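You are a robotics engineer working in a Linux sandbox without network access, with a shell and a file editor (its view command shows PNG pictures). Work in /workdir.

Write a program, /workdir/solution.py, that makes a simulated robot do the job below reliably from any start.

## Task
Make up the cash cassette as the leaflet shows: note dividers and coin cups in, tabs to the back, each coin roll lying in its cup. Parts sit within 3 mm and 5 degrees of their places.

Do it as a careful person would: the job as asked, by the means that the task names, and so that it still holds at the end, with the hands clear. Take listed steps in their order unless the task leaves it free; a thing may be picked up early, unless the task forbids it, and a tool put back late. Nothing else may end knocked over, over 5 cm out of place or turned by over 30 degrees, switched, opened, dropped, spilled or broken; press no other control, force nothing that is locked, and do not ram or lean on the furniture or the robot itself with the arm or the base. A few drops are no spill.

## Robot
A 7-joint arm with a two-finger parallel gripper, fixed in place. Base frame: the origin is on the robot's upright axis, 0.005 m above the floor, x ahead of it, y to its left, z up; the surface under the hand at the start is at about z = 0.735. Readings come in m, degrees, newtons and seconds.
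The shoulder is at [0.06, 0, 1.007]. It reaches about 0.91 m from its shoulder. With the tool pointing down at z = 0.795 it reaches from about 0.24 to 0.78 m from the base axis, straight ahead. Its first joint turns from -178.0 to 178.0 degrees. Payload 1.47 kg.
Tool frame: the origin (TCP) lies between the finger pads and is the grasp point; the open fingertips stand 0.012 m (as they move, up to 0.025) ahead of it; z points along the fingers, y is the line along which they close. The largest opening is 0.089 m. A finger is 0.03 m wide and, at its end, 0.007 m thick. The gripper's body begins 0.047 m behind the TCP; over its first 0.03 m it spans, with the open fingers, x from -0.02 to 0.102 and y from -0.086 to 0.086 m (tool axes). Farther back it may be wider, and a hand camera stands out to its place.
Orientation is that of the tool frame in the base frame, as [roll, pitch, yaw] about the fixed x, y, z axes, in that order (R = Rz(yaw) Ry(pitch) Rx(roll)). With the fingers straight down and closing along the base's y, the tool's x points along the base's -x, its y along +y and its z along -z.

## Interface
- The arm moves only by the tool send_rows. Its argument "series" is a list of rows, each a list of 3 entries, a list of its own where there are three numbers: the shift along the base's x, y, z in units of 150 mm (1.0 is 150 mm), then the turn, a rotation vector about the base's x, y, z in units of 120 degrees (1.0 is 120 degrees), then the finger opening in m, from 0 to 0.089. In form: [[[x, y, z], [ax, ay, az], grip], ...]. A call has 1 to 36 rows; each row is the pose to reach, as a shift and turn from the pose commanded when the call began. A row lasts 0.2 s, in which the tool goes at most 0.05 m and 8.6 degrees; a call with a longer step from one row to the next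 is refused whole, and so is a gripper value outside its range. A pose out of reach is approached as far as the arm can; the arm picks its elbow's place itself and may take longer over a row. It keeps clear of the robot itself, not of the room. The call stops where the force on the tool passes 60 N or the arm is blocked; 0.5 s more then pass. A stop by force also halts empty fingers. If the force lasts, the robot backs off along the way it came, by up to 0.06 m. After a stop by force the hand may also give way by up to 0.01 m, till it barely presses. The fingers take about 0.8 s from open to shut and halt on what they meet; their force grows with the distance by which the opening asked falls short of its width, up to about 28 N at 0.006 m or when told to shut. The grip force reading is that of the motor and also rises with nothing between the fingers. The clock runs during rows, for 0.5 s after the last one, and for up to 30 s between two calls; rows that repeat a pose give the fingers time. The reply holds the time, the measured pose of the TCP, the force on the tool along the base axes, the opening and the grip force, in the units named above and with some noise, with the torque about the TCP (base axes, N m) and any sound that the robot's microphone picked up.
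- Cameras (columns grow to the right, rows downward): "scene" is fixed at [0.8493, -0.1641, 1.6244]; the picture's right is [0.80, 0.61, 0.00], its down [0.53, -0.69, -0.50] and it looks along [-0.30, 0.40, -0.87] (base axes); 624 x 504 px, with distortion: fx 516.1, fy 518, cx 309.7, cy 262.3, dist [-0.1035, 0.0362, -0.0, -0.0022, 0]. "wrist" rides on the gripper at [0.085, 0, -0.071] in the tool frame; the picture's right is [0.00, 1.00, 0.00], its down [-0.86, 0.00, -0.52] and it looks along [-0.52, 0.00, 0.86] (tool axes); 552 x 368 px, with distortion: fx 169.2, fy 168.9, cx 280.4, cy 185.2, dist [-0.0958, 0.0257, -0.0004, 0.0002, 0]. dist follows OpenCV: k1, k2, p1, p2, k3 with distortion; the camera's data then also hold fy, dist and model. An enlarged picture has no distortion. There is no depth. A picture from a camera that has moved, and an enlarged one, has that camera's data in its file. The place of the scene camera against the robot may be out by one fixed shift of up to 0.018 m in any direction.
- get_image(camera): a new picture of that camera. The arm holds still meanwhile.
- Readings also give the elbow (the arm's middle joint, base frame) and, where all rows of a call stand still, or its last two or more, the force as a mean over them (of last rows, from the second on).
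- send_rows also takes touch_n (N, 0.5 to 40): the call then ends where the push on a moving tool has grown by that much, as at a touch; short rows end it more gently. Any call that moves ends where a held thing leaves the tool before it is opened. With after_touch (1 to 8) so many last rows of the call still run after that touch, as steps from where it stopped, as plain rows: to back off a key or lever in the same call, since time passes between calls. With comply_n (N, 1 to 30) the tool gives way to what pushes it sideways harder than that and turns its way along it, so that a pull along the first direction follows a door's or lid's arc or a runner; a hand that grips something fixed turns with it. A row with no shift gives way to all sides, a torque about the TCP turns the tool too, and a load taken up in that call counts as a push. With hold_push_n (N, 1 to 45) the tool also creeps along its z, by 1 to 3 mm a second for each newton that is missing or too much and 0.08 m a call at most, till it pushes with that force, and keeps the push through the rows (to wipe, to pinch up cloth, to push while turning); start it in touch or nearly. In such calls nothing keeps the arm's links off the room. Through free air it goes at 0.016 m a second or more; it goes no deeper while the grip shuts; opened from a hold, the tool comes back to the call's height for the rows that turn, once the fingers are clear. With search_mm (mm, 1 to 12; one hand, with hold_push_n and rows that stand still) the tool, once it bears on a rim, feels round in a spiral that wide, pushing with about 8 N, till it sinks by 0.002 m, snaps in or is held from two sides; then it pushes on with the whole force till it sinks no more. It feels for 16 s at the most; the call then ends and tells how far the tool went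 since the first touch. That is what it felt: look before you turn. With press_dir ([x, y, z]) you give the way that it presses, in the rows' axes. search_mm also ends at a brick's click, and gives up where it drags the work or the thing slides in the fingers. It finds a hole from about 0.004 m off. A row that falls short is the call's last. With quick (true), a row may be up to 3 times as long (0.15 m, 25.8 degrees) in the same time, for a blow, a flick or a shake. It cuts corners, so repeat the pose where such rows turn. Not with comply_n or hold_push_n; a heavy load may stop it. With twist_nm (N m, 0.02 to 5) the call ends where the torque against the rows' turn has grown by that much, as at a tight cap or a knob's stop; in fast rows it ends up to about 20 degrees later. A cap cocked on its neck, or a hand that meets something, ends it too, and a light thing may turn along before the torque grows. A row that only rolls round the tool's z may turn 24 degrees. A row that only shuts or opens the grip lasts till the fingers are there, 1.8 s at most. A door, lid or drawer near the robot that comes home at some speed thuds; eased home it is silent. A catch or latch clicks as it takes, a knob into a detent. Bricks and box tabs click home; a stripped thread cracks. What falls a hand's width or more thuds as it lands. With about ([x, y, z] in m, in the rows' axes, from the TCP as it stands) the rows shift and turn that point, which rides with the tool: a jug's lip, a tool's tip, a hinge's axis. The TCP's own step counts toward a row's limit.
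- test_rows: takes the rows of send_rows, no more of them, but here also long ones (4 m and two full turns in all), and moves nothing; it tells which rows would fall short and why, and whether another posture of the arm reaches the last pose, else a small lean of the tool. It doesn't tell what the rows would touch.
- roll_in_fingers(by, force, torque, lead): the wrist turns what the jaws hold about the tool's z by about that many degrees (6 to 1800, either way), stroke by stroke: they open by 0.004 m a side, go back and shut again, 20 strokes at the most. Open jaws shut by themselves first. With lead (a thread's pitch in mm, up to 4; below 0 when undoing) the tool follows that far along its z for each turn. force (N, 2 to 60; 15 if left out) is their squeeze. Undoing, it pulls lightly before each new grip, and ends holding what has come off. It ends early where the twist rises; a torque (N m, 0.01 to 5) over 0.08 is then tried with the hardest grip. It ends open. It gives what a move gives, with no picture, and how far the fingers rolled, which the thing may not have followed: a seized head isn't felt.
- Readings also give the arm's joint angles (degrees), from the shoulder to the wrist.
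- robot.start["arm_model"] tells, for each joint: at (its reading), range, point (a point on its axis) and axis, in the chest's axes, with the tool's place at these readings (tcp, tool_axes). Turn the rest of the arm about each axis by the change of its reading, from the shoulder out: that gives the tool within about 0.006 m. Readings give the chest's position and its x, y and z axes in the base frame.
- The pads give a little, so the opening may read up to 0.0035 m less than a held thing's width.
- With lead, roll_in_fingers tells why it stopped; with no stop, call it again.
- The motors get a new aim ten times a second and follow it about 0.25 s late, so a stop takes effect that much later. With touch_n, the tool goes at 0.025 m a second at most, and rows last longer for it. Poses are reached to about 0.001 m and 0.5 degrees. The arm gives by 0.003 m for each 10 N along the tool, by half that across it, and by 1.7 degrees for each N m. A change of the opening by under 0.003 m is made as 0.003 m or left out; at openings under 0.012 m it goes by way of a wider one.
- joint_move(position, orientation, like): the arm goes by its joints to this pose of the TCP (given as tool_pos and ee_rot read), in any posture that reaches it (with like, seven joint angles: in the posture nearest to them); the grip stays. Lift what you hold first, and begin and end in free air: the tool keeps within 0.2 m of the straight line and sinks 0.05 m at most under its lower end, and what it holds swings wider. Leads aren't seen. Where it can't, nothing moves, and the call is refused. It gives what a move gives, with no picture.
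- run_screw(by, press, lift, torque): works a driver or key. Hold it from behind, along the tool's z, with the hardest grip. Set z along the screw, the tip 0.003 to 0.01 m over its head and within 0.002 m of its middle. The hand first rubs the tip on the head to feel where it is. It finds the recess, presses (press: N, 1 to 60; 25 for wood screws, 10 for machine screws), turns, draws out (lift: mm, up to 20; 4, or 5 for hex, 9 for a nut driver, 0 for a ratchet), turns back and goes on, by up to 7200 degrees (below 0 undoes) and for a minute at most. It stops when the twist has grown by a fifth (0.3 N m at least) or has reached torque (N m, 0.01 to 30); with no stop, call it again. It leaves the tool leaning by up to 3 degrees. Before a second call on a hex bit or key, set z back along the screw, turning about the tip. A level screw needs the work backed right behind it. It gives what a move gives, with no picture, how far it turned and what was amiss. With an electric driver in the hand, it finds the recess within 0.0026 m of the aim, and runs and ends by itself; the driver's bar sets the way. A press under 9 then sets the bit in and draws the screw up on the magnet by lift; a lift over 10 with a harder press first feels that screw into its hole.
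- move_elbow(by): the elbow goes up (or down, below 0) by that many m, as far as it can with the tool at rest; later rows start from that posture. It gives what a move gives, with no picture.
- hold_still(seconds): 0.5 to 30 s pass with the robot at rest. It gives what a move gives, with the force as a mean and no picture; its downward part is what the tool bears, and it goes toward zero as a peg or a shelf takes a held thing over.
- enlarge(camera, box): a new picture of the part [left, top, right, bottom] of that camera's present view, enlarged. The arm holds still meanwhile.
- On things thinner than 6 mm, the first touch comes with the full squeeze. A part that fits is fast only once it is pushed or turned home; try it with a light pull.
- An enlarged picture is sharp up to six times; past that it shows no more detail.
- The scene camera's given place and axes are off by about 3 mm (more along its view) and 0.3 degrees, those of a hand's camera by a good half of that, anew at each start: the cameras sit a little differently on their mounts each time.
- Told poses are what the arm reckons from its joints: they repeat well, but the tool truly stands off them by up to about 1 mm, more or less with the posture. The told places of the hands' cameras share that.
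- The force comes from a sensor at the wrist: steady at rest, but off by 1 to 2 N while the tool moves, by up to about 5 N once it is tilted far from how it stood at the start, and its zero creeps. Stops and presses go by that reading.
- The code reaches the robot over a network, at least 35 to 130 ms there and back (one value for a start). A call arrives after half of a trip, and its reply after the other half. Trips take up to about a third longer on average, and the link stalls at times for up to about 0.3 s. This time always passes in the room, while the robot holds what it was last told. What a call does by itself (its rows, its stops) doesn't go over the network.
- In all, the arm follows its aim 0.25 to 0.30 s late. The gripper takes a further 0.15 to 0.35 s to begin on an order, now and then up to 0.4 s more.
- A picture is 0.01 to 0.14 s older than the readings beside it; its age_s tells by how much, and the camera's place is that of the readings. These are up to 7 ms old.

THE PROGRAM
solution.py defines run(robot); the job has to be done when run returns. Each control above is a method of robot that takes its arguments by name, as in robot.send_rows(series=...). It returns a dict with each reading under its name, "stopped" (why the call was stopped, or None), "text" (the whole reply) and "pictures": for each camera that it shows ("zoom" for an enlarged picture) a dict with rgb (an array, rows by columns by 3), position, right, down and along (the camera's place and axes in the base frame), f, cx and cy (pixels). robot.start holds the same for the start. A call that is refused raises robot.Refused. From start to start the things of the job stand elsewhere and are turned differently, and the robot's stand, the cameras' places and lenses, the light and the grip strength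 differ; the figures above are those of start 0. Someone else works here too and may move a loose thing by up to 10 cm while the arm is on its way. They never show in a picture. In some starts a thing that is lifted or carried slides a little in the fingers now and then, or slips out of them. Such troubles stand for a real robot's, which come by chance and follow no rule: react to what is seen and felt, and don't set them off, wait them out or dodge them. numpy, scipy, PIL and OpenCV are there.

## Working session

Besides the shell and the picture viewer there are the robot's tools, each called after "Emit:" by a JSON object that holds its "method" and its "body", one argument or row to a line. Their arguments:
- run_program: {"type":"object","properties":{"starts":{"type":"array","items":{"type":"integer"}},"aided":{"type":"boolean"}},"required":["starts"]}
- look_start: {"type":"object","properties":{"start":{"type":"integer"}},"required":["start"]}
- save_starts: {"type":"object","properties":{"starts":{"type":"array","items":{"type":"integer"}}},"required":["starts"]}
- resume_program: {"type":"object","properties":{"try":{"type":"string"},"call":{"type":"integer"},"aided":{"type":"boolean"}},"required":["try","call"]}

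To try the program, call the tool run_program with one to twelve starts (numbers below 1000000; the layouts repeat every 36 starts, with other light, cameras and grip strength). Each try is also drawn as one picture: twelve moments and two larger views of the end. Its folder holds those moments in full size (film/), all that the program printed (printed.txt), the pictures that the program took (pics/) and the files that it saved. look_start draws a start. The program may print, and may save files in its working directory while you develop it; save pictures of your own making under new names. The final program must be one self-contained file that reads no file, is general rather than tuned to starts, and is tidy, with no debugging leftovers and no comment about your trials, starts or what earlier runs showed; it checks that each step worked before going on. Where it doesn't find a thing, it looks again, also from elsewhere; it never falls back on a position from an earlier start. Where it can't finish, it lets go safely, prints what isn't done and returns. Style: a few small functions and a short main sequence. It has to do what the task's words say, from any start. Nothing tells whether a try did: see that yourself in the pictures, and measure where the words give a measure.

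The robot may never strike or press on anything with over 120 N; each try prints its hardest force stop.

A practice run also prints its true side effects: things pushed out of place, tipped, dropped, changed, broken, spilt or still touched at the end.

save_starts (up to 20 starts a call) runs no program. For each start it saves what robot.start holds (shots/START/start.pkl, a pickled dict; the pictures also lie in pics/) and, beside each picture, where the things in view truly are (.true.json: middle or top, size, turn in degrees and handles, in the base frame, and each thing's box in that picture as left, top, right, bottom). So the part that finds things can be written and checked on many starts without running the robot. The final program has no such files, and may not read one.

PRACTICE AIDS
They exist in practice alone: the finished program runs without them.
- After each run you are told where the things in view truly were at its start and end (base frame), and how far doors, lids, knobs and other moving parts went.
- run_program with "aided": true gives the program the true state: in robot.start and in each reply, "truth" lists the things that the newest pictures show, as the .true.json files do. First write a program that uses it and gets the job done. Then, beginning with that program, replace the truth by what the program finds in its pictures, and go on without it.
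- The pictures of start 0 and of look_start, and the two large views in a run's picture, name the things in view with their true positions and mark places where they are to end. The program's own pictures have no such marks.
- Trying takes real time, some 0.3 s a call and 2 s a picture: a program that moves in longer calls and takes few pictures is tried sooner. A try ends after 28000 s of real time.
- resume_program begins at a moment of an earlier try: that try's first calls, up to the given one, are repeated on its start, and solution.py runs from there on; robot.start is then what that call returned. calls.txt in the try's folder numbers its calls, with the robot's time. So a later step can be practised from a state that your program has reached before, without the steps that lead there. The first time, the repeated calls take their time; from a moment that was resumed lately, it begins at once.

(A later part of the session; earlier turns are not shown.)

```bash
cd /workdir && sed -n 1,420p main.py
```

```text
"""Make up the cash cassette: note dividers, then coin cups, then coin rolls.

Things are found by colour and measured by fitting their edges in the hand camera's pictures.
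Lengths are in mm, angles in degrees, poses are 4x4 matrices in the robot's base frame.
A thing's own axes are x to the right, y to the back and z up.
"""
import functools
import itertools
from dataclasses import dataclass

import cv2
import numpy as np
from numpy.linalg import inv, norm
from scipy.spatial.transform import Rotation

# Left to right as in the leaflet: name, colour, rank by shade within that colour, roll diameter, roll length.
# The warm shades run red, orange, yellow; the plain ones grey, white.
COINS = [("2 euro", "purple", 0, 26.2, 56.0), ("1 euro", "warm", 2, 23.7, 59.3),
         ("50 cent", "green", 0, 24.7, 96.2), ("20 cent", "warm", 1, 22.7, 86.6),
         ("10 cent", "blue", 0, 20.2, 78.2), ("5 cent", "warm", 0, 21.7, 84.5),
         ("2 cent", "plain", 0, 19.2, 84.5), ("1 cent", "plain", 1, 16.7, 84.5)]
# Hue, its spread and the least saturation.
HUES = {"purple": (266, 26, 0.22), "warm": (21, 44, 0.47), "green": (126, 27, 0.25),
        "blue": (217, 22, 0.28), "teal": (176, 23, 0.25)}
SHOULDER = np.array([60.0, 0.0, 1007.0])
CAMERA_TILT = 31
WIDE, NEAR = [80, 0, 480, 266], [115, 90, 445, 310]
TABLE_GUESS = 740
CASSETTE_MIDDLE = 30
CLEAR_HEIGHT = 130
# How freely a fit may shift (mm), turn (degrees) and resize (fraction) a thing.
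RESTING = (20, 20, 0.1, 0.02, 0.02, 20, 0)
LOOSE = (20, 20, 5, 4, 4, 20, 0)
HELD = (5, 0.15, 5, 0.2, 5, 0.2, 0)
ACROSS = (0, 0.15, 0, 0.2, 0, 0.2, 0)
UNSIZED = (30, 30, 15, 0, 0, 20, 0.05)
# A turn and the two shifts across its axis: a fit may jump in these before it settles.
ABOUT_X, ABOUT_Y, ABOUT_Z = [1, 2, 3], [0, 2, 4], [0, 1, 5]


class Trouble(Exception):
    """A step did not go as planned."""


class Hopeless(Trouble):
    """Trying again at once would not help."""


# ---------------------------------------------------------------- geometry

def shift(x=0.0, y=0.0, z=0.0):
    pose = np.eye(4)
    pose[:3, 3] = x, y, z
    return pose


def turn(x=0.0, y=0.0, z=0.0):
    pose = np.eye(4)
    pose[:3, :3] = Rotation.from_rotvec([x, y, z], degrees=True).as_matrix()
    return pose


def at_height(pose, z):
    return shift(z=z - pose[2, 3]) @ pose


def apply(pose, points):
    return np.asarray(points) @ pose[:3, :3].T + pose[:3, 3]


def unit(vectors):
    return vectors / (norm(vectors, axis=-1, keepdims=True) + 1e-12)


def turn_between(a, b):
    return Rotation.from_matrix(b[:3, :3] @ a[:3, :3].T).as_rotvec(degrees=True)


def close_to(a, b, mm, degrees):
    return norm(a[:3, 3] - b[:3, 3]) < mm and norm(turn_between(a, b)) < degrees


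def bearing(vector):
    return np.degrees(np.arctan2(vector[1], vector[0]))


def wrap(angle):
    return (angle + 180) % 360 - 180


def grid(*axes):
    return np.array(list(itertools.product(*axes)), float)


class Solid:
    """A set of oriented boxes."""

    def __init__(self, centres, axes, halves):
        self.centres, self.axes, self.halves = centres, axes, halves

    @staticmethod
    def of(spans, scale=1.0):
        spans = np.array(spans, float).reshape(-1, 3, 2) * scale
        return Solid(spans.mean(2), np.tile(np.eye(3), (len(spans), 1, 1)), np.ptp(spans, axis=2) / 2)

    @staticmethod
    def join(solids):
        return Solid(*map(np.concatenate, zip(*[(s.centres, s.axes, s.halves) for s in solids])))

    def at(self, pose, grow=0.0):
        size = norm(pose[:3, 0])
        return Solid(apply(pose, self.centres), self.axes @ pose[:3, :3].T / size, self.halves * size + grow)

    def corners(self):
        return (self.centres[:, None] + grid(*[(-1, 1)] * 3) * self.halves[:, None] @ self.axes).reshape(-1, 3)

    def depth(self, points, eye):
        """Where the sight line to each point first meets a box: 0 is at the eye, 1 at the point."""
        away = self.centres - eye
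        p, k = np.nonzero((away ** 2).sum(1) - (unit(points - eye) @ away.T) ** 2 < (self.halves ** 2).sum(1))
        middles = np.einsum("kij,kj->ki", self.axes, away)[k]
        rays = np.einsum("kij,kj->ki", self.axes[k], points[p] - eye) + 1e-9
        a, b = (middles - self.halves[k]) / rays, (middles + self.halves[k]) / rays
        enter, leave = np.minimum(a, b).max(1), np.maximum(a, b).min(1)
        met, first = (enter < leave) & (enter > 0), np.full(len(points), np.inf)
        np.minimum.at(first, p[met], enter[met])
        return first

    def gap(self, other, most=30.0):
        """Clearance to another solid along separating axes; negative where they overlap."""
        apart = other.centres - self.centres[:, None]
        spans = [np.einsum("bi,bij->bj", s.halves, abs(s.axes)) for s in (self, other)]
        i, j = np.nonzero((abs(apart) - spans[0][:, None] - spans[1]).max(2) < most)
        a, b = self.axes[i], other.axes[j]
        axes = unit(np.concatenate([a, b, np.cross(a[:, :, None], b[:, None]).reshape(-1, 9, 3) + 1e-6], 1))
        gaps = (abs(axes @ apart[i, j, :, None]) - abs(axes @ a.transpose(0, 2, 1)) @ self.halves[i, :, None]
                - abs(axes @ b.transpose(0, 2, 1)) @ other.halves[j, :, None])
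        return gaps.max(1).min(initial=most)


# ---------------------------------------------------------------- shapes

def chain(*points):
    return list(zip(points, points[1:]))


def outline(x0, x1, y0, y1, z):
    return chain((x0, y0, z), (x1, y0, z), (x1, y1, z), (x0, y1, z), (x0, y0, z))


def uprights(xs, ys, z0, z1):
    return [((x, y, z0), (x, y, z1)) for x in xs for y in ys]


class Shape:
    """Boxes for contact and hiding, points on edges for measuring, the body's half size for finding,
    and the changes of pose after which it looks much the same."""

    def __init__(self, boxes, edges, half, scale, spacing=2.5, middle=0, lookalikes=()):
        self.solid, self.half = Solid.of(boxes, scale).at(shift(z=-middle * scale)), np.array(half) * scale
        self.lookalikes, samples = [np.eye(4), *lookalikes], []
        for a, b in (np.reshape(edges, (-1, 2, 3)) - [0, 0, middle]) * scale:
            count = max(1, int(norm(b - a) / spacing))
            samples += [(a + (b - a) * (k + 0.5) / count, unit(b - a)) for k in range(count)]
        self.samples = np.array(samples)

    def edges(self, eye):
        """Edge points in sight of the eye and the edges' directions there, in the shape's own axes."""
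        shown = self.solid.at(np.eye(4), -0.3).depth(self.samples[:, 0], eye) > 1
        return self.samples[shown, 0], self.samples[shown, 1]

    def tidy(self, pose):
        return pose


class Roll(Shape):
    """A cylinder along y, whose outline depends on the viewpoint."""

    def __init__(self, diameter, length, scale):
        r, end = diameter / 2, length / 2
        boxes = [(-r, r, -end, end, -0.6 * r, 0.6 * r), (-0.6 * r, 0.6 * r, -end, end, -r, r)]
        super().__init__(boxes, [], (r, end, r), scale, lookalikes=[shift(y=-14), shift(y=14)])

    def edges(self, eye):
        r, end = self.half[:2]
        facing = np.arctan2(eye[2], eye[0])
        side = np.arccos(min(1.0, r / np.hypot(eye[0], eye[2])))
        sides = grid((facing - side, facing + side), np.linspace(2 - end, end - 2, 30))
        ends = grid(facing + side * np.linspace(-0.7, 0.7, 14), (0.4 - end, end - 0.4))
        ends[:, 0] += np.pi * (eye[1] * np.sign(ends[:, 1]) > end)
        angle, y = np.vstack([sides, ends]).T
        around = np.c_[-np.sin(angle), 0 * y, np.cos(angle)]
        around[:len(sides)] = 0, 1, 0
        return np.c_[r * np.cos(angle), y, r * np.sin(angle)], around

    def tidy(self, pose):
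        """The same pose, spun about the roll's axis so that z points up."""
        return pose @ turn(y=np.degrees(np.arctan2(pose[2, 0], pose[2, 2])))


def cassette_shape(scale):
    boxes = [(-210, 210, -97, 97, 0, 6), (-210, 210, 91, 97, 0, 55), (-210, 210, -97, -89, 0, 24.5),
             (-210, 210, 19, 25, 0, 24.5)]
    edges = outline(-210, 210, -97, 97, 1) + outline(-202, 202, 25, 91, 6)
    edges += outline(-202, 202, -89.7, 19, 24.7) + chain((-202, 25, 24.5), (202, 25, 24.5))
    edges += chain((-210, 25, 24.5), (-210, -97, 24.5), (210, -97, 24.5), (210, 25, 24.5))
    for x, y in ((210, 97), (202, 91)):
        edges += chain((-x, 25, 26), (-x, 25, 55), (-x, y, 55), (x, y, 55), (x, 25, 55), (x, 25, 26))
    for x in (-206, 206):
        boxes += [(x - 4, x + 4, -97, 25, 0, 24.5), (x - 4, x + 4, 25, 97, 0, 55)]
    for x in range(-153, 154, 51):
        boxes.append((x - 2, x + 2, -89, 19, 0, 18.5))
        edges += outline(x - 2, x + 2, -88, 18, 18.5)
    for x, y in grid((-106.9, -97.1, -4.9, 4.9, 97.1, 106.9), (30, 86)):
        boxes.append((x - 2.5, x + 2.5, y - 5, y + 5, 0, 24))
        edges += outline(x - 2.5, x + 2.5, y - 5, y + 5, 24)
    lookalikes = [shift(x * scale) @ turn(z=side) for x, side in grid((0, -51, 51), (0, 180))[1:]]
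    return Shape(boxes, edges, (210, 97, 0), scale, spacing=4.5, middle=CASSETTE_MIDDLE, lookalikes=lookalikes)


def cup_shape(scale):
    boxes = [(-23, 23, -53.5, 53.5, -15, -11), (-23, -20, -53.5, 53.5, -15, 15), (20, 23, -53.5, 53.5, -15, 15),
             (-23, 23, -53.5, -50.5, -15, 15), (-23, 23, 50.5, 53.5, -15, 15), (-18, 18, 50.5, 53.5, 14, 33)]
    edges = outline(-22.9, 22.9, -53.4, 53.4, 15) + outline(-20.1, 20.1, -50.6, 50.6, 15)
    edges += outline(-23, 23, -53.5, 53.5, -14) + outline(-17.8, 17.8, 50.6, 53.4, 32.8)
    edges += uprights((-23, 23), (-53.5, 53.5), -14, 15) + uprights((-18, 18), (50.6, 53.4), 15, 32)
    return Shape(boxes, edges, (23, 53.5, 15), scale, lookalikes=[turn(z=180)])


def divider_shape(scale):
    profile = [(-32, -33), (-32, 26), (-23, 35), (23, 35), (32, 26), (32, -33)]
    boxes = [(-2, 2, -32, 32, -35, 26), (-2, 2, -27.5, 27.5, 0, 30.5), (-2, 2, -23, 23, 0, 35)]
    edges = [((-2, y, z), (2, y, z)) for y, z in profile[1:-1]] * 3 + [((0, -31, -35), (0, 31, -35))]
    for x in (-2, 2):
        edges += chain(*[(x, y, z) for y, z in profile])
    return Shape(boxes, edges, (2, 32, 35), scale, spacing=1.7)


def fingertip(opening):
    """How far the fingertips stand ahead of the TCP; they swing on 55 mm links."""
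    return np.sqrt(55 ** 2 - (opening / 2 - 9) ** 2) - 30


def finger_shape(opening):
    """The fingers' outline as the hand camera sees it, in the tool's axes."""
    tip, edges = fingertip(opening), []
    for side in (-1, 1):
        pad, back, plate = side * (opening / 2 + np.array([0.3, 7, 13.4]))
        edges += [((15.8, back, tip - 4), (15.8, back, tip - 16)), ((15.2, pad, tip - 1.5), (15.2, back, tip - 1.5)),
                  ((12, pad, tip), (-12, pad, tip)), ((-15.8, pad, tip - 4), (-15.8, pad, tip - 30)),
                  ((9, plate, tip - 15), (9, plate, tip - 37))]
    return Shape([], edges, (0, 0, 0), 1.0, spacing=0.8)


@functools.cache
def hand_solid(opening):
    """Fingers, links, body, camera and wrist, in the tool's axes."""
    boxes = [(-22, 22, -53, 53, -80, -47), (-38, 38, -53, 53, -200, -80),
             (66, 104, -15, 15, -95, -47), (-100, 100, -100, 100, -290, -200)]
    tip = fingertip(opening)
    finger = [(13, 0, 7, 4, 0), (16, 0, 7, 44, 3), (9.5, 7, 13.5, 44, 7), (15, 2, 22, 62, 42), (8, 2, 42, 100, 56)]
    for side, (x, y0, y1, z0, z1) in itertools.product((-1, 1), finger):
        boxes.append((-x, x, side * (opening / 2 + y0), side * (opening / 2 + y1), tip - z0, tip - z1))
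    return Solid.of(boxes)


# ---------------------------------------------------------------- parts and their grasps

def pointing_down(tilt):
    """Tool axes with the fingers closing along x and leaning by tilt towards y, the camera on the y side."""
    return turn(x=tilt) @ turn(z=90) @ turn(x=180)


@dataclass(eq=False)
class Grasp:
    tool: np.ndarray
    width: float
    depth: float
    cost: float
    edge_on: bool = False


def pinches(edge, width, depth, offsets, best_tilt, cost, offset_cost=0.05, edge_on=False):
    """Grasps reaching depth below the y axis of the frame edge, at many tilts and from both sides."""
    grasps = []
    for side, tilt, offset in itertools.product((0, 180), (-45, -30, -15, 0, 15, 30, 38, 45, 52, 58, 66), offsets):
        lean = np.radians(tilt)
        corner = 12 * abs(np.sin(lean)) + 4 - 4 * np.cos(lean)
        tip = shift(0, offset + np.clip(tilt / 4, -8, 8), corner - depth)
        tool = edge @ turn(z=side) @ tip @ pointing_down(tilt) @ shift(z=-fingertip(width))
        awkward = abs(tilt - best_tilt) / 15 + abs(offset) * offset_cost
        grasps.append(Grasp(tool, width, depth, cost + awkward, edge_on))
    return grasps


def cup_grasps(s):
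    """Round the body, or by a side wall, the front wall or the tab."""
    along = np.array([0, -12, 12, -24, 24]) * s
    grasps = pinches(shift(z=15 * s), 46 * s, 10, along, 15, 2)
    for x in (-21.5 * s, 21.5 * s):
        grasps += pinches(shift(x, 0, 15 * s), 3 * s, 14 * s, along, 30, 0)
    grasps += pinches(shift(0, -52 * s, 15 * s) @ turn(z=90), 3 * s, 12, (0,), 0, 4)
    return grasps + pinches(shift(0, 52 * s, 33 * s) @ turn(z=90), 3 * s, 15 * s, (0, -8, 8), 0, 5)


def divider_grasps(s):
    """By the faces, best from the top; or by the side edges, for one that lies flat."""
    grasps = pinches(shift(z=35 * s), 4 * s, 28, (0, -8, -16), 30, 0, edge_on=True)
    for angle in (90, 180, 270):
        grasps += pinches(turn(x=angle) @ shift(z=33 * s), 4 * s, 26, (0, -14, 14), 30, 5, edge_on=True)
    for face in (-90, 90):
        grasps += pinches(turn(y=face) @ turn(z=90), 64 * s, 1.5, (0, -12, 12), 45, 8)
    return grasps


def roll_grasps(roll):
    """By the sides, or by the ends if it is short enough."""
    r, end = roll.half[:2]
    grasps = pinches(shift(z=r), 2 * r, r + 5.5, (0, -6, 6, -12, 12), 0, 0, offset_cost=0.3)
    return grasps + (pinches(shift(z=r) @ turn(z=90), 2 * end, r + 4, (0,), 0, 8) if end < 41 else [])


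@dataclass(eq=False)
class Thing:
    """rest is its middle's height over the table, seats are its right poses in the cassette's axes,
    stands are poses where it can be put down. Unless it is found, pose is only where it was last."""
    name: str
    colour: str
    shape: Shape
    rest: float
    seats: list = ()
    grasps: list = ()
    shade: int = 0
    stands: list = ()
    pose: np.ndarray = None
    found: bool = False

    def solid(self, grow=0.0):
        return self.shape.solid.at(self.pose, grow)

    def resembles(self, other):
        return HUES.get(self.colour) == HUES.get(other.colour)


def make_parts(s):
    """The dividers, cups and rolls at scale s, each in the leaflet's order."""
    def seats(x, y, z, sides=(0, 180)):
        return [shift(x * s, y * s, (z - CASSETTE_MIDDLE) * s) @ turn(z=side) for side in sides]

    plate, cup = (divider_shape(s), 39 * s), (cup_shape(s), 15 * s)
    on_plate, on_cup, cups, rolls = divider_grasps(s), cup_grasps(s), [], []
    dividers = [Thing(f"note divider {k + 1}", "teal", *plate, seats(102 * (k - 1), 58, 41), on_plate) for k in range(3)]
    for k, (name, colour, shade, diameter, length) in enumerate(COINS):
        x, roll = 51 * (k - 3.5), Roll(diameter, length, s)
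        cups.append(Thing(f"{name} cup", colour, *cup, seats(x, -35, 21, sides=(0,)), on_cup, shade))
        rolls.append(Thing(f"{name} roll", colour, roll, roll.half[0], seats(x, -35, 10 + diameter / 2),
                           roll_grasps(roll), shade))
    return dividers, cups, rolls


# ---------------------------------------------------------------- vision

def sample(image, pixels):
    """The image's values at these pixels, interpolated."""
    flat = pixels.reshape(-1, pixels.shape[-2], 2).astype(np.float32)
    parts = [cv2.remap(image, flat[k:k + 30000], None, cv2.INTER_LINEAR, borderMode=cv2.BORDER_REPLICATE)
             for k in range(0, len(flat), 30000)]
    return np.concatenate(parts).reshape(pixels.shape[:-1] + image.shape[2:])


def ramp(values, low, high):
    return np.clip((values - low) / (high - low), 0, 1)


def camera_pose(picture):
    pose = shift(*np.array(picture["position"]) * 1000)
    pose[:3, :3] = Rotation.from_matrix(np.c_[picture["right"], picture["down"], picture["along"]]).as_matrix()
    return pose


class Light:
    """What grey looks like in the hand camera, and how saturated the table top is beside it."""

    def __init__(self):
        self.grey, self.table = np.ones(3, np.float32), 0.2

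    def balance(self, view):
        brightness = view.rgb.max(2)
        self.grey = np.median(view.rgb[brightness <= np.percentile(brightness, 25)], axis=0) + 0.1

    def measure(self, view, cassette):
        inside = view.silhouette(cassette.solid())
        self.grey = np.median(view.rgb[inside], axis=0)
        table = np.median(view.rgb[view.silhouette(cassette.solid(120)) & ~inside], axis=0) / self.grey
        self.table = np.ptp(table) / table.max()


class View:
    """An undistorted picture, its camera, and the hand as it stood."""

    def __init__(self, picture, camera, hand, light):
        self.rgb = cv2.GaussianBlur(picture["rgb"].astype(np.float32), (0, 0), 0.7)
        self.tone = np.log(self.rgb + 30)
        self.tone += 0.8 * (self.tone - self.tone.mean(2, keepdims=True))
        self.eye, self.axes = camera[:3, 3], camera[:3, :3].T
        self.f, self.centre = picture["f"], np.array([picture["cx"], picture["cy"]])
        self.size, self.hand, self.light = np.array(self.rgb.shape[1::-1]), hand, light

    def project(self, points):
        local = (points - self.eye) @ self.axes.T
        return local[..., :2] / np.maximum(local[..., 2:], 1) * self.f + self.centre

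    def at_height(self, pixels, z):
        rays = np.c_[(pixels - self.centre) / self.f, np.ones(len(pixels))] @ self.axes
        return self.eye + rays * (z - self.eye[2]) / np.minimum(rays[:, 2:], -1e-3)

    def shows(self, points, blockers):
        pixels = self.project(points)
        shown = ((pixels > 4) & (pixels < self.size - 5)).all(1)
        shown[shown] = Solid.join([self.hand, *blockers]).depth(points[shown], self.eye) > 1
```

```bash
cd /workdir && sed -n 420,800p main.py
```

```text
        shown[shown] = Solid.join([self.hand, *blockers]).depth(points[shown], self.eye) > 1
        return shown

    def hsv(self):
        hue, saturation, value = cv2.split(cv2.cvtColor(self.rgb / self.light.grey, cv2.COLOR_RGB2HSV))
        return np.array([wrap(hue), saturation, value / np.percentile(value[::4, ::4], 70)])

    def likeness(self, colour, pixels=None):
        """For these pixels or for all, from 0 to 1, how much each has this colour."""
        hue, saturation, value = self.hsv if pixels is None else self.hsv[:, pixels[:, 1], pixels[:, 0]]
        if colour in HUES:
            middle, spread, least = HUES[colour]
            return (ramp(abs(wrap(hue - middle)), spread, 0.7 * spread) * ramp(saturation, 0.8 * least, 1.1 * least)
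                    * ramp(value, 0.06, 0.12))
        if colour == "black":
            return ramp(value, 0.68, 0.52) * ramp(saturation, 0.35, 0.25)
        return ramp(saturation / self.light.table, 0.8, 0.6) * ramp(value, 0.12, 0.22)

    def silhouette(self, solid):
        mask = np.zeros(self.rgb.shape[:2], np.uint8)
        for corners in solid.corners().reshape(-1, 8, 3):
            if ((corners - self.eye) @ self.axes[2]).min() > 5:
                cv2.fillConvexPoly(mask, cv2.convexHull(self.project(corners).round().astype(np.int32)), 1)
        return mask > 0

    def pixels_on(self, solid):
        """At most about a thousand pixels, spread evenly over the solid."""
        mask = self.silhouette(solid)
        stride = 1 + int(np.sqrt(mask.sum() / 1200))
        return np.argwhere(mask[::stride, ::stride])[:, ::-1] * stride

    def across_edges(self, points, directions, reach):
        """Contrast at whole pixels across each edge, and the pixels it crosses per mm that its point moves."""
        pixels = self.project(points)
        along = unit(self.project(points + 0.1 * directions) - pixels)
        across = along[:, ::-1] * [-1, 1]
        line = pixels[:, None] + across[:, None] * np.arange(-reach - 0.5, reach + 1)[:, None]
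        line = np.clip([line + k * along[:, None] for k in (-1.5, 0, 1.5)], 0, self.size - 1)
        contrast = norm(np.diff(sample(self.tone, line).mean(0), axis=1), axis=2)
        inward = -((pixels - self.centre) * across).sum(1) / self.f
        depth = (points - self.eye) @ self.axes[2]
        return contrast, np.c_[across, inward] @ self.axes * (self.f / depth)[:, None]


def edge_evidence(shape, pose, views, blockers, axes, reach):
    """Contrast across the visible edges, and how they move with a shift, turn and resizing in these axes."""
    contrasts, slopes = [np.zeros((0, 2 * reach + 1))], [np.zeros((0, 7))]
    for view in views:
        points, directions = shape.edges(apply(inv(pose), view.eye))
        points, directions = apply(pose, points), directions @ pose[:3, :3].T
        shown = view.shows(points, blockers)
        if shown.any():
            contrast, lever = view.across_edges(points[shown], directions[shown], reach)
            arm = points[shown] - pose[:3, 3]
            contrasts.append(contrast)
            slopes.append(np.c_[lever @ axes, np.radians(np.cross(arm, lever) @ axes), (lever * arm).sum(1)])
    return np.vstack(contrasts), np.vstack(slopes)


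def best_jump(contrast, slopes, free):
    """The change of three pose values that lays the most edges on contrast."""
    reach = contrast.shape[1] // 2
    every = slice(None, None, 1 + len(slopes) // 300)
    steps = np.mgrid[(slice(-reach + 2, reach - 1),) * 3].reshape(3, -1).T
    jumps = steps / (abs(slopes[:, free]).max(0) + 1e-6)
    columns = np.clip(np.rint(slopes[every, free] @ jumps.T).astype(int) + reach, 0, 2 * reach)
    merit = np.take_along_axis((contrast / (contrast + 0.12))[every], columns, 1).mean(0)
    change = np.zeros(7)
    change[free] = jumps[np.argmax(merit - 0.0005 * norm(steps, axis=1))]
    return change


def nearest_edges(contrast):
    """For each profile, the offset in pixels of the contrast peak near its middle, and its clearness."""
    offsets = np.arange(1, contrast.shape[1] - 1) - contrast.shape[1] // 2
    left, middle, right = contrast[:, :-2], contrast[:, 1:-1], contrast[:, 2:]
    peaks = middle * ((middle >= left) & (middle > right))
    pick = np.arange(len(peaks)), (np.sqrt(peaks) * np.exp(-offsets ** 2 / 6)).argmax(1)
    fine = 0.5 * (left - right)[pick] / np.minimum((left + right - 2 * middle)[pick], -1e-6)
    return offsets[pick[1]] + np.clip(fine, -1, 1), ramp(peaks[pick], 0.012, 0.05)


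def fit(shape, pose, views, freedom, blockers=(), axes=np.eye(3), searches=()):
    """Lay the shape's edges on the pictures'. Returns the pose and the share of its edges that match."""
    freedom, total, support = np.array(freedom, float), np.zeros(7), 0.0
    for free in list(searches) + [None] * 6:
        contrast, slopes = edge_evidence(shape, pose, views, blockers, axes, 11 if free else 4)
        if len(contrast) < 25:
            return pose, 0.0
        if free:
            change = best_jump(contrast, slopes, free)
        else:
            offsets, clear = nearest_edges(contrast)
            support = np.mean(clear * ramp(abs(offsets), 1.5, 0.7))
            weights = clear / (1 + offsets ** 2) ** 2 * min(1.0, 150 / len(clear))
            scaled = slopes * freedom
            step = np.linalg.solve(scaled.T * weights @ scaled + np.eye(7), scaled.T @ (weights * offsets) - total)
            total, change = total + step, step * freedom
        moved = turn(*axes @ change[3:6]) @ pose @ np.diag([1 + change[6]] * 3 + [1])
        moved[:3, 3] = pose[:3, 3] + axes @ change[:3]
        pose = moved
    return pose, support


def prominence(thing, pose, views, others):
    """How much more of the thing's colour there is within its outline than just around it."""
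    inside, around = [[0]], [[0] * 30]
    for view in views:
        pixels = view.pixels_on(thing.shape.solid.at(pose, 10))
        lines, colour = view.at_height(pixels, 0), view.likeness(thing.colour, pixels)
        own = thing.shape.solid.at(pose).depth(lines, view.eye)
        front = Solid.join([view.hand] + [other.solid() for other in others]).depth(lines, view.eye)
        alike = Solid.join([view.hand] + [other.solid(1) for other in others if other.resembles(thing)])
        inside.append(colour[own < front])
        around.append(colour[np.isinf(own) & np.isinf(alike.depth(lines, view.eye))])
    return np.concatenate(inside).mean() - np.concatenate(around).mean()


def shade_of(thing, views):
    """The hue of a warm thing, or the brightness of a plain one."""
    values = []
    for view in views:
        pixels = view.pixels_on(thing.solid())
        pixels = pixels[(view.likeness(thing.colour, pixels) > 0.5) & view.shows(view.at_height(pixels, 0), [])]
        values.append(view.hsv[0 if thing.colour in HUES else 2, pixels[:, 1], pixels[:, 0]])
    return np.median(np.concatenate(values))


def cover(shape, places, turns, view, likeness):
    """How well the shape fills a patch of its colour, for every place and turn."""
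    inside = grid(*[np.linspace(-1, 1, 5)] * 2, (-0.5, 1)) * (0.95 * shape.half - 2)
    ring = grid(*[np.linspace(-1, 1, 7)] * 2, (0,))
    ring = ring[abs(ring).max(1) == 1] * (shape.half + 0.1 * shape.half.max() + 5)
    points = places[:, None, None] + np.vstack([inside, ring]) @ turns[:, :3, :3].transpose(0, 2, 1)
    values = sample(likeness, view.project(points))
    return values[..., :len(inside)].mean(2) - 0.8 * values[..., len(inside):].mean(2)


def upright_guesses(shape, view, likeness, z, count=3):
    """The likeliest upright poses at height z and their merits, each a good way from the others."""
    stride = max(1, round(0.08 * shape.half.max() * view.f / (view.eye[2] - z)))
    places = view.at_height(np.argwhere(cv2.blur(likeness, (5, 5))[::stride, ::stride] > 0.3)[:, ::-1] * stride, z)
    places = places[(norm(places[:, :2], axis=1) > 300) & (norm(places[:, :2], axis=1) < 1100)]
    if not len(places):
        return []
    turns, found = np.array([turn(z=angle) for angle in range(0, 180, 10)]), []
    merit = np.vstack([cover(shape, places[k:k + 500], turns, view, likeness) for k in range(0, len(places), 500)])
    while len(found) < count and merit.max() > 0.15:
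        i, j = np.unravel_index(merit.argmax(), merit.shape)
        found.append((shift(*places[i]) @ turns[j], merit[i, j]))
        merit[norm(places - places[i], axis=1) < 0.6 * shape.half.max()] = 0
    return found


def area_covered(half, places, turns, view, patch):
    """The patch summed over a box's outline, for each pair of place and turn."""
    face = grid(*[(-0.75, -0.25, 0.25, 0.75)] * 2, (-1, 1))
    points = np.vstack([np.roll(face, axis + 1, 1) for axis in range(3)]) * half
    values = sample(patch, view.project(places[:, None] + points @ turns.transpose(0, 2, 1)))
    areas = abs(np.einsum("nij,ni->nj", turns, unit(view.eye - places))) / half
    return (values.reshape(len(places), 3, -1).mean(2) * areas).sum(1)


def tumbled_guesses(shape, views, patches, near, table):
    """Poses near a place, any way up, in which the body covers the most of the patches."""
    random, count = np.random.default_rng(0), 3000
    places, turns = np.tile(near, (count, 1)), Rotation.random(count, 0).as_matrix()
    for spread in np.geomspace(1, 0.05, 12):
        turns = Rotation.from_rotvec(random.normal(0, 0.35 * spread, (count, 3))).as_matrix() @ turns
        places = places + random.normal(0, 15 * spread, (count, 3))
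        places[:, 2] = np.maximum(places[:, 2], table - 3 + abs(turns[:, 2]) @ shape.half)
        merit = sum(area_covered(shape.half, places, turns, *pair) for pair in zip(views, patches))
        best = np.argsort(-merit)[:count // 15].repeat(15)
        places, turns = places[best], turns[best]
    flips = [flip for flip in Rotation.create_group("O") if abs(abs(flip.apply(shape.half)) - shape.half).max() < 10]
    return [shift(*places[0]) @ turn(*(Rotation.from_matrix(turns[0]) * flip).as_rotvec(degrees=True)) for flip in flips]


# ---------------------------------------------------------------- the arm

def heading(tool):
    """The tool's turn about the vertical, from the one that has the camera on the far side."""
    return wrap(bearing(tool[:3, 1]) - bearing(tool[:3, 3] - SHOULDER) + 90)


def in_reach(tool, margin=0):
    along = tool[:3, 2]
    flange = tool[:3, 3] - 247 * along - SHOULDER
    wrist = norm(flange - 76 * unit(flange - (flange @ along) * along))
    return 230 + margin < wrist < 638 - margin and abs(heading(tool)) < 135 and along[2] < -0.35


def between(a, b, step):
    """Poses on the straight way from a to b, turning the way round that keeps the wrist in its range."""
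    places = [pose[:3, 3] for pose in (a, b)]
    spin = heading(b) - heading(a) + wrap(bearing(places[1] - SHOULDER) - bearing(places[0] - SHOULDER))
    lean = turn_between(a, turn(z=-spin) @ b)
    count = int(max(norm(places[1] - places[0]) / step, (abs(spin) + norm(lean)) / 7.5)) + 1
    return [shift(*places[0] + t * (places[1] - places[0])) @ turn(z=t * spin) @ turn(*t * lean) @ shift(*-places[0]) @ a
            for t in np.arange(1, count + 1) / count]


class Arm:
    """Moves the hand and takes pictures with its camera."""

    def __init__(self, robot):
        self.robot, self.correction, self.light = robot, np.eye(4), Light()
        self.read(robot.start)
        self.aim, self.opening = self.pose, min(self.width, 89)
        self.mount = inv(self.pose) @ camera_pose(robot.start["pictures"]["wrist"])

    def read(self, reply):
        self.pose = shift(*np.array(reply["tool_pos"]) * 1000)
        self.pose[:3, :3] = Rotation.from_euler("xyz", reply["ee_rot"], degrees=True).as_matrix()
        self.width, self.joints = reply["gripper_width"] * 1000, reply["joint angles"]

    def follow(self, poses, **options):
        """Go through the poses; False if the arm was stopped on the way."""
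        for first in range(0, len(poses), 20):
            rows = [[((pose[:3, 3] - self.aim[:3, 3]) / 150).tolist(), (turn_between(self.aim, pose) / 120).tolist(),
                     self.opening / 1000] for pose in poses[first:first + 20]]
            reply = self.robot.send_rows(series=rows, **options)
            self.read(reply)
            if reply["stopped"] or "out of reach" in reply["text"]:
                self.aim = self.pose
                return False
            self.aim = poses[first + len(rows) - 1]
        return True

    def move(self, *goals, step=40):
        way = [pose for a, b in chain(self.aim, *goals) for pose in between(a, b, step) + [b]]
        if not self.follow(way) or not close_to(self.pose, goals[-1], 5, 3):
            raise Trouble("the arm was stopped on its way")

    def rise_to(self, z):
        if self.aim[2, 3] < z - 1:
            self.follow(between(self.aim, at_height(self.aim, z), 25))

    def creep(self, goal, step=5):
        """Go slowly and stop at a touch; returns how far from the goal it ended."""
        self.follow(between(self.aim, goal, step), touch_n=6)
        return norm(self.aim[:3, 3] - goal[:3, 3])

    def twisted(self):
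        return self.joints[5] < 0 or abs(self.joints[2]) > 35 or abs(self.joints[4]) > 90

    def grip(self, opening):
        self.opening = min(opening, 89)
        self.follow([self.aim])

    def swing_to(self, tool):
        """Go by the joints, to the posture with the elbow up and the wrist in the middle of its range."""
        angles = Rotation.from_matrix(tool[:3, :3]).as_euler("xyz", degrees=True)
        self.read(self.robot.joint_move(position=(tool[:3, 3] / 1000).tolist(), orientation=angles.tolist(),
                                        like=[bearing(tool[:3, 3] - SHOULDER), -20, 0, 130, 0, 40, 0]))
        self.aim = tool if close_to(self.pose, tool, 2, 1) else self.pose

    def looking_down(self, eye):
        """The tool's pose that has the camera at this pose's origin, with its y axis up in the picture."""
        return eye @ pointing_down(CAMERA_TILT) @ shift(*-self.mount[:3, 3])

    def picture(self, box):
        picture = self.robot.enlarge(camera="wrist", box=box)["pictures"]["zoom"]
        self.pose = camera_pose(picture) @ inv(self.mount)
        hand = hand_solid(round(self.width)).at(self.pose, 0.5)
        return View(picture, camera_pose(picture) @ self.correction, hand, self.light)

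    def look_from(self, eye, box=WIDE):
        self.move(self.looking_down(eye))
        return self.picture(box)

    def calibrate(self, eyes):
        """Correct the camera's place on the hand by where it sees the fingers."""
        self.opening = 40
        for eye in eyes:
            view = self.look_from(eye, NEAR)
            view.hand = Solid.of([])
            seen, support = fit(finger_shape(self.width), self.pose, [view], (5, 5, 5, 0, 0, 0, 0),
                                axes=view.axes.T, searches=([0, 1, 2],) * 3)
            if support > 0.8:
                self.correction = self.correction @ shift(*view.axes @ (self.pose - seen)[:3, 3])
                return
        raise Trouble("the hand camera does not show the fingers clearly")


# ---------------------------------------------------------------- the desk

def spot_cassette(view):
    """The cassette's rough pose, with its scale in it, or None."""
    view.light.balance(view)
    tries = [(None, 0.85)]
    for scale in (0.93, 1.0, 1.07):
        shape = cassette_shape(scale)
        found = upright_guesses(shape, view, view.likeness("black"), TABLE_GUESS + CASSETTE_MIDDLE, 1)
        for (guess, _), change in itertools.product(found, shape.lookalikes):
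            pose, support = fit(shape, guess @ change, [view], (30, 30, 0, 0, 0, 20, 0.05),
                                searches=(ABOUT_Z, [0, 1, 6], ABOUT_Z))
            tries.append((pose @ np.diag([scale] * 3 + [1]), support))
    return max(tries, key=lambda pair: pair[1])[0]


def seek_cassette(arm):
    """Look down where the scene camera is aimed, then to either side of that."""
    scene = camera_pose(arm.robot.start["pictures"]["scene"])
    middle = bearing(scene[:3, 3] + scene[:3, 2] * (TABLE_GUESS - scene[2, 3]) / scene[2, 2])
    for aside in (0, 25, -25, 55, -55):
        arm.swing_to(arm.looking_down(turn(z=middle + aside - 90) @ shift(0, 480, TABLE_GUESS + 420)))
        pose = spot_cassette(arm.picture(WIDE))
        if pose is not None:
            return pose
    raise Trouble("the cassette is not in sight")


def unscaled(pose):
    return pose @ np.diag([1 / norm(pose[:3, 0])] * 3 + [1])


def facing_out(place):
    """A level frame at this place whose y points away from the shoulder."""
    return shift(*place) @ turn(z=bearing(place - SHOULDER) - 90)


@dataclass
class Match:
    """A pose, the share of the thing's edges that are seen there, and how its colour stands out there."""
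    pose: np.ndarray
    support: float = 0.0
    prominence: float = 0.0

    def __gt__(self, other):
        return self.support * self.prominence > other.support * other.prominence

    def fair(self):
        return self.support > 0.55 and self.prominence > 0.3

    def sure(self):
        return self.support > 0.75 and self.prominence > 0.4


class Desk:
    """Finds the things and keeps track of them."""

    def __init__(self, arm):
        self.arm = arm
        views = self.measure_cassette()
        self.dividers, self.cups, self.rolls = make_parts(self.scale)
        self.parts = self.dividers + self.cups + self.rolls
        for part in self.parts:
            part.pose = self.middle
            self.note(part, self.best_match(part, self.guesses(part, views), views, RESTING))
        self.sort_parts(views)
        self.map_surroundings()

    def measure_cassette(self):
        """Find the cassette, and by it the table's height, the things' scale and the light's colour."""
        rough = seek_cassette(self.arm)
        self.middle = unscaled(rough) @ shift(z=-CASSETTE_MIDDLE)
        self.arm.calibrate([self.middle @ shift(x, -90, 240) for x in (0, -150, 150)])
        views = self.overview()
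        pose, _ = fit(cassette_shape(1.0), rough, views, UNSIZED, axes=self.middle[:3, :3],
                      searches=([1, 2, 6], ABOUT_Z))
        self.scale, self.middle = norm(pose[:3, 0]), unscaled(pose @ shift(z=-CASSETTE_MIDDLE))
        self.table = self.middle[2, 3]
        self.cassette = Thing("cassette", "black", cassette_shape(self.scale), CASSETTE_MIDDLE * self.scale,
                              pose=unscaled(pose), found=True)
        self.arm.light.measure(views[1], self.cassette)
        return views

    def sort_parts(self, views):
        """Tell like parts apart by their shades, and number the dividers from the nearest one."""
        for kind, colour in itertools.product((self.dividers, self.cups, self.rolls), ("teal", "warm", "plain")):
            group = [part for part in kind if part.colour == colour and part.found]
            ranks = [norm(part.pose[:2, 3]) if colour == "teal" else shade_of(part, views) for part in group]
            poses = [group[k].pose for k in np.argsort(ranks)]
            for part, pose in zip(sorted(group, key=lambda part: part.shade), poses):
                part.pose = at_height(pose, self.table + part.rest)

    def map_surroundings(self):
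        """Keep clear of the leaflet, the table and the rack; where parts stand now, parts can be put down."""
        self.leaflet = self.middle @ shift(y=100 * self.scale) @ turn(x=-18)
```

```bash
cd /workdir && sed -n 800,1150p main.py
```

```text
        self.leaflet = self.middle @ shift(y=100 * self.scale) @ turn(x=-18)
        self.fixed = [Solid.of([(-260, 260, 0, 30, 0, 350)]).at(self.leaflet),
                      Solid.of([(-900, 900, -400, 600, -50, -3)]).at(self.middle)]
        slots = [part.pose for part in self.dividers if part.found]
        self.fixed += [Solid.of([(-15, 15, -50, 50, -39, -23)], self.scale).at(slot) for slot in slots]
        for part in self.dividers:
            part.stands = [slot @ turn(z=side) @ shift(z=-abs(tip) / 30) @ turn(x=tip)
                           for tip in (0, 90, -90) for slot in slots for side in (0, 180)]
        for part in self.cups + self.rolls:
            part.stands = [at_height(cup.pose, self.table + part.rest) @ turn(z=side)
                           for side in (0, 90, -90, 180) for cup in self.cups if cup.found]

    def others(self, thing):
        return [other for other in [self.cassette] + self.parts if other.found and other is not thing]

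    def obstacles(self, but=None):
        return Solid.join(self.fixed + [other.solid() for other in self.others(but)])

    def seats(self, part):
        return [self.cassette.pose @ seat for seat in part.seats]

    def near_seat(self, part, mm, degrees):
        return any(close_to(part.pose, seat, mm, degrees) for seat in self.seats(part))

    def seated(self, part):
        return part.found and self.near_seat(part, 3, 5)

    def note(self, thing, match):
        """Take over a fair match. The cassette takes along what sits in it."""
        thing.found = match.fair()
        if thing.found:
            riders = [part for part in self.parts if thing is self.cassette and self.near_seat(part, 20, 20)]
            for part in riders:
                part.pose = match.pose @ inv(thing.pose) @ part.pose
            thing.pose = match.pose

    def match(self, thing, pose, views, freedom, **options):
        others = self.others(thing)
        pose, support = fit(thing.shape, pose, views, freedom, [other.solid(0.7) for other in others], **options)
        if thing is self.cassette:
            return Match(pose, support, 1.0)
        body = thing.shape.solid.at(pose)
        room = min(body.gap(self.cassette.solid(), 0), body.corners()[:, 2].min() - self.table)
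        return Match(thing.shape.tidy(pose), support * ramp(room, -8, -4), prominence(thing, pose, views, others))

    def rematch(self, thing, pose, views, freedom=RESTING, search=ABOUT_Z, **options):
        """The better of a match right at this pose and one a little way off."""
        return max(self.match(thing, pose, views, freedom, searches=[search] * count, **options) for count in (0, 2))

    def best_match(self, thing, guesses, views, freedom):
        """Try the guesses and their lookalikes till one is beyond doubt."""
        best = Match(thing.pose)
        for guess in guesses:
            best = max(best, *(self.match(thing, guess @ change, views, freedom, searches=[ABOUT_Z] * 2)
                               for change in thing.shape.lookalikes))
            if best.sure():
                break
        return best

    def patch(self, thing, view):
        """The thing's colour in a picture, but for where other things account for it."""
        alike = [other.solid(2) for other in self.others(thing) if other.resembles(thing)]
        return view.likeness(thing.colour) * ~view.silhouette(Solid.join([view.hand] + alike))

    def guesses(self, thing, views):
        """Upright poses on the patches of the thing's colour, the likeliest first."""
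        found = [guess for view in views
                 for guess in upright_guesses(thing.shape, view, self.patch(thing, view), self.table + thing.rest)]
        return [pose for pose, _ in sorted(found, key=lambda guess: -guess[1])[:8]]

    def match_tumbled(self, part, near, views):
        """The best match in any orientation."""
        screens = [other.solid() for other in self.others(part)]
        patches = [self.patch(part, view) - np.where(view.silhouette(Solid.join([view.hand] + screens)), 0.15, 0.4)
                   for view in views]
        guesses = tumbled_guesses(part.shape, views, np.float32(patches), near[:3, 3], self.table)
        guesses += [shift(z=6) @ near @ turn(x, y) for x, y in ((0, 0), (12, 0), (-12, 0), (0, 20), (0, -20))]
        searches = [ABOUT_Y, ABOUT_X, ABOUT_Z] * 2
        return max(self.match(part, guess, views, LOOSE, axes=guess[:3, :3], searches=searches) for guess in guesses)

    def track(self, views, but):
        """Follow the things that all the views show, and note which of them are gone."""
        for thing in [self.cassette] + [part for part in self.parts if part.found and not self.near_seat(part, 25, 20)]:
            if thing is but or not thing.found:
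                continue
            blockers = [other.solid() for other in self.others(thing)]
            outlines = [apply(thing.pose, thing.shape.edges(apply(inv(thing.pose), view.eye))[0]) for view in views]
            shown = min(view.shows(points, blockers).mean() for view, points in zip(views, outlines))
            if shown > (0.2 if thing is self.cassette else 0.7):
                match = self.match(thing, thing.pose, views, RESTING)
                self.note(thing, match if match.sure() else self.rematch(thing, thing.pose, views))

    def make_ready(self):
        """Raise the hand over the things, and unwind the wrist if need be."""
        self.arm.rise_to(self.table + (220 if self.arm.twisted() else CLEAR_HEIGHT))
        if self.arm.twisted():
            self.arm.swing_to(self.arm.looking_down(self.middle @ shift(0, -100, 330)))

    def overview(self):
        self.arm.opening = 89
        ahead = shift(*SHOULDER[:2], self.middle[2, 3]) @ turn(z=bearing(self.middle[:3, 3] - SHOULDER) - 90)
        spots = (-300, 400), (-150, 620), (170, 620), (320, 400)
        return [self.arm.look_from(ahead @ shift(x, y, 350)) for x, y in spots]

    def look_at(self, pose, aside, beyond):
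        """A close picture of a place, from as near the spot asked for as the arm and the leaflet allow."""
        self.make_ready()
        self.arm.opening = 89
        for y in sorted(range(-400, 200, 10), key=lambda y: abs(y - beyond)):
            lean = np.clip(-np.degrees(np.arctan2(y, 240)) - 16, -35, 15)
            eye = at_height(facing_out(pose[:3, 3]), self.table + 240) @ shift(aside, y) @ turn(x=lean)
            if in_reach(self.arm.looking_down(eye), margin=25) and (inv(self.leaflet) @ eye)[1, 3] < -50:
                return self.arm.look_from(eye)
        raise Hopeless("it is out of reach")

    def examine(self, thing, guess):
        """Look for a thing from two sides of a guess, and from two more if that leaves a doubt."""
        freedom = RESTING if thing is self.cassette else LOOSE
        views = [self.look_at(guess, aside, -70) for aside in (-90, 90)]
        self.track(views, but=thing)
        match = max(self.match(thing, guess, views, freedom), self.best_match(thing, [guess], views, freedom))
        if not match.sure():
            views += [self.look_at(guess, 0, beyond) for beyond in (70, -170)]
            guesses = [match.pose] + self.guesses(thing, views)
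            match = self.best_match(thing, guesses, views, freedom)
            for near in [guess] + guesses[:2]:
                if not match.sure() and thing is not self.cassette:
                    match = max(match, self.match_tumbled(thing, near, views))
        self.note(thing, match)
        return thing.found

    def locate(self, thing):
        """Look for a thing where it was, and failing that wherever an overview shows its colour."""
        return (self.examine(thing, thing.pose)
                or any(self.examine(thing, guess) for guess in self.guesses(thing, self.overview())[:3]))

    def inspect(self, part):
        """Measure a part from close by, and find whatever else has turned out to be moved."""
        expected = [self.cassette] + self.others(part)
        self.locate(part)
        for thing in expected:
            if not thing.found:
                self.locate(thing)
        for thing in (self.cassette, part):
            if not thing.found:
                raise Hopeless(f"the {thing.name} is not in sight")


# ---------------------------------------------------------------- planning

@dataclass
class Plan:
    """How to take a part and where to; drop is how far over its goal the fingers have to let go."""
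    grasp: Grasp
    opening: float
    goal: np.ndarray
    drop: float
    cost: float


def release_opening(grasp):
    return max(12.5, grasp.width + 3.4)


def least_lift(solids, obstacles, margin, heights):
    """The first of the heights at which all the solids clear the obstacles, or None."""
    moving = Solid.join(solids)
    return next((h for h in heights if moving.at(shift(z=h)).gap(obstacles, margin + 1) >= margin), None)


def plan_move(desk, part, start, goals):
    """The plan whose grasp has the most room both at the start and at one of the goals, or None."""
    best, others = None, desk.obstacles(but=part)
    everything = Solid.join([others, part.shape.solid.at(start)])
    drops = np.arange(0.5, 26 if part in desk.rolls else 7)
    for grasp, goal in itertools.product(sorted(part.grasps, key=lambda grasp: grasp.cost), goals):
        if best and grasp.cost >= best.cost:
            break
        if not (in_reach(start @ grasp.tool) and in_reach(goal @ grasp.tool)):
            continue
        openings = np.clip(grasp.width + np.array([4, 6, 9, 12, 16]), 12.5, 89)
        room, opening = max((hand_solid(o).at(start @ grasp.tool).gap(everything, 6), o) for o in openings)
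        if room > -2:
            drop = least_lift([hand_solid(release_opening(grasp)).at(goal @ grasp.tool)], others, 1, drops)
            cost = np.inf if drop is None else grasp.cost + (6 - room) ** 2 / 5 + drop / 5
            if cost < (best.cost if best else np.inf):
                best = Plan(grasp, opening, goal, drop, cost)
    return best


def plan_step(desk, part):
    """A move to the part's seat or, failing that, to a free stand from which there is one."""
    plan = plan_move(desk, part, part.pose, desk.seats(part))
    others = Solid.join([other.solid() for other in desk.others(part)])
    for stand in part.stands:
        if not plan and part.shape.solid.at(stand).gap(others) > 8:
            plan = plan_move(desk, part, part.pose, [stand])
            plan = plan if plan and plan_move(desk, part, stand, desk.seats(part)) else None
    if not plan:
        raise Hopeless("there is no room to grasp it")
    return plan


# ---------------------------------------------------------------- the job

def travel(arm, desk, stops, load=None):
    """Go up, over everything by way of the stops, and stay above the last one."""
    moving = Solid.join([hand_solid(arm.opening or round(arm.width))] + ([load] if load else []))
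    level = [at_height(pose, desk.table) for pose in (arm.aim, *stops)]
    swept = [moving.at(pose) for a, b in chain(*level) for pose in [a] + between(a, b, 20)]
    height = desk.table + (least_lift(swept, desk.obstacles(), 12, range(30 if load else CLEAR_HEIGHT, 250, 5)) or 250)
    way = [at_height(pose, height) for pose in level]
    if arm.aim[2, 3] < height:
        arm.move(way[0], step=12 if load else 40)
    arm.move(*way[1:], step=28 if load else 40)


def check_hold(arm, grasp):
    if not grasp.width - min(3.5, 0.6 * grasp.width) < arm.width < grasp.width + 3:
        raise Trouble("it is not between the fingers")


def check_unmoved(arm, desk, part, grasp):
    views = [arm.picture(NEAR)]
    if grasp.edge_on:
        match = desk.match(part, part.pose, views, ACROSS, axes=arm.pose[:3, :3])
    else:
        match = desk.rematch(part, part.pose, views)
    if not (match.prominence > 0.2 if grasp.edge_on else match.fair()) or not close_to(match.pose, part.pose, 3, 4):
        raise Trouble("it has been moved")


def pick(arm, desk, part, plan):
    """Come down to just above the part, see that it is still there, grip it and draw it out."""
    tool = part.pose @ plan.grasp.tool
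    way_out = unit([0, 0, 1] - tool[2, 1] * tool[:3, 1])
    hover = shift(*way_out * (plan.grasp.depth + 8)) @ tool
    desk.make_ready()
    arm.opening = plan.opening
    travel(arm, desk, [hover])
    blocked = arm.creep(hover) > 3
    check_unmoved(arm, desk, part, plan.grasp)
    if blocked or arm.creep(tool, step=3) > 3:
        raise Trouble("the fingers met something on the way down")
    arm.grip(0)
    check_hold(arm, plan.grasp)
    part.found = False
    arm.move(hover, step=10)


def take_aim(arm, desk, part, plan):
    """See how the part sits in the fingers and where the cassette is; returns the tool's aim for the goal."""
    check_hold(arm, plan.grasp)
    view, goal, pose = arm.picture(NEAR), plan.goal, arm.pose @ inv(plan.grasp.tool)
    if plan.grasp.edge_on or part in desk.rolls:
        pose = desk.match(part, pose, [view], ACROSS, axes=arm.pose[:3, :3]).pose
    else:
        pose = desk.rematch(part, pose, [view], HELD, ABOUT_Y, axes=arm.pose[:3, :3]).pose
    if any(close_to(goal, seat, 20, 20) for seat in desk.seats(part)):
        view.hand = Solid.join([view.hand, part.shape.solid.at(pose, 0.7)])
        desk.note(desk.cassette, desk.rematch(desk.cassette, desk.cassette.pose, [view]))
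        goal = min(desk.seats(part), key=lambda seat: norm(turn_between(seat, plan.goal)))
    return goal @ inv(pose) @ arm.aim


def lower(arm, aim, slack):
    """Go down, and on after a touch that only guides the part; True if it got within slack of the aim."""
    for _ in range(3):
        before, short = arm.aim[2, 3] - aim[2, 3], arm.creep(at_height(arm.aim, aim[2, 3]), step=2.5)
        if short < slack or before - short < 1:
            break
    return short < slack


def lower_into(arm, desk, part, plan):
    aim, above = take_aim(arm, desk, part, plan), arm.aim[2, 3]
    if not desk.cassette.found:
        return False
    arm.move(at_height(aim, above))
    if lower(arm, shift(z=plan.drop) @ aim, max(3, 7 - plan.drop)):
        return True
    arm.rise_to(above)
    return False


def carry(arm, desk, part, plan):
    """Take the part to the plan's goal, or back to where it was if it doesn't go in there."""
    origin, load = part.pose @ plan.grasp.tool, part.shape.solid.at(inv(plan.grasp.tool))
    stops = [plan.goal @ plan.grasp.tool]
    if part in desk.rolls:
        stops.insert(0, shift(*-115 * desk.cassette.pose[:3, 1]) @ stops[0])
    travel(arm, desk, stops, load)
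    entry = least_lift([part.shape.solid.at(plan.goal)], desk.obstacles(), 3, range(0, 90, 2)) or 0
    arm.creep(shift(z=max(entry, plan.drop) + 5) @ stops[-1])
    if not any(lower_into(arm, desk, part, plan) for _ in range(2)):
        travel(arm, desk, stops[:-1] + [origin], load)
        arm.creep(origin, step=3)
        raise Trouble("it does not go in")
    check_hold(arm, plan.grasp)
    arm.grip(release_opening(plan.grasp))
    part.pose, part.found = plan.goal, True


def let_go(arm, desk):
    """Lower whatever is in the fingers till it rests on something, and open them."""
    if not arm.opening:
        if arm.width > 1:
            arm.creep(at_height(arm.aim, desk.table + 20), step=2)
        arm.grip(max(arm.width + 6, 12.5))


def move_part(arm, desk, part):
    plan = plan_step(desk, part)
    try:
        pick(arm, desk, part, plan)
        carry(arm, desk, part, plan)
    finally:
        let_go(arm, desk)
        if not part.found:
            part.pose = at_height(arm.pose @ inv(plan.grasp.tool), part.pose[2, 3])


def install(arm, desk, part, attempts=5):
    """Look at the part and move it, till it is seen to sit in its place."""
    for attempt in range(attempts + 1):
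        try:
            desk.inspect(part)
            if desk.seated(part) or attempt == attempts:
                return
            move_part(arm, desk, part)
        except Hopeless as trouble:
            return print(f"{part.name}: {trouble}")
        except (Trouble, arm.robot.Refused) as trouble:
            print(f"{part.name}: {trouble}")


def run(robot):
    arm = Arm(robot)
    try:
        desk = Desk(arm)
    except (Trouble, robot.Refused) as trouble:
        return print(f"Nothing is done: {trouble}")
    cup_of = dict(zip(desk.rolls, desk.cups))
    for part in desk.parts * 2:
        if not desk.seated(part) and (part not in cup_of or desk.seated(cup_of[part])):
            install(arm, desk, part)
    arm.rise_to(desk.table + 220)
    left = [part.name for part in desk.parts if not desk.seated(part)]
    print("Not done: " + ", ".join(left) if left else "The cassette is made up.")
```

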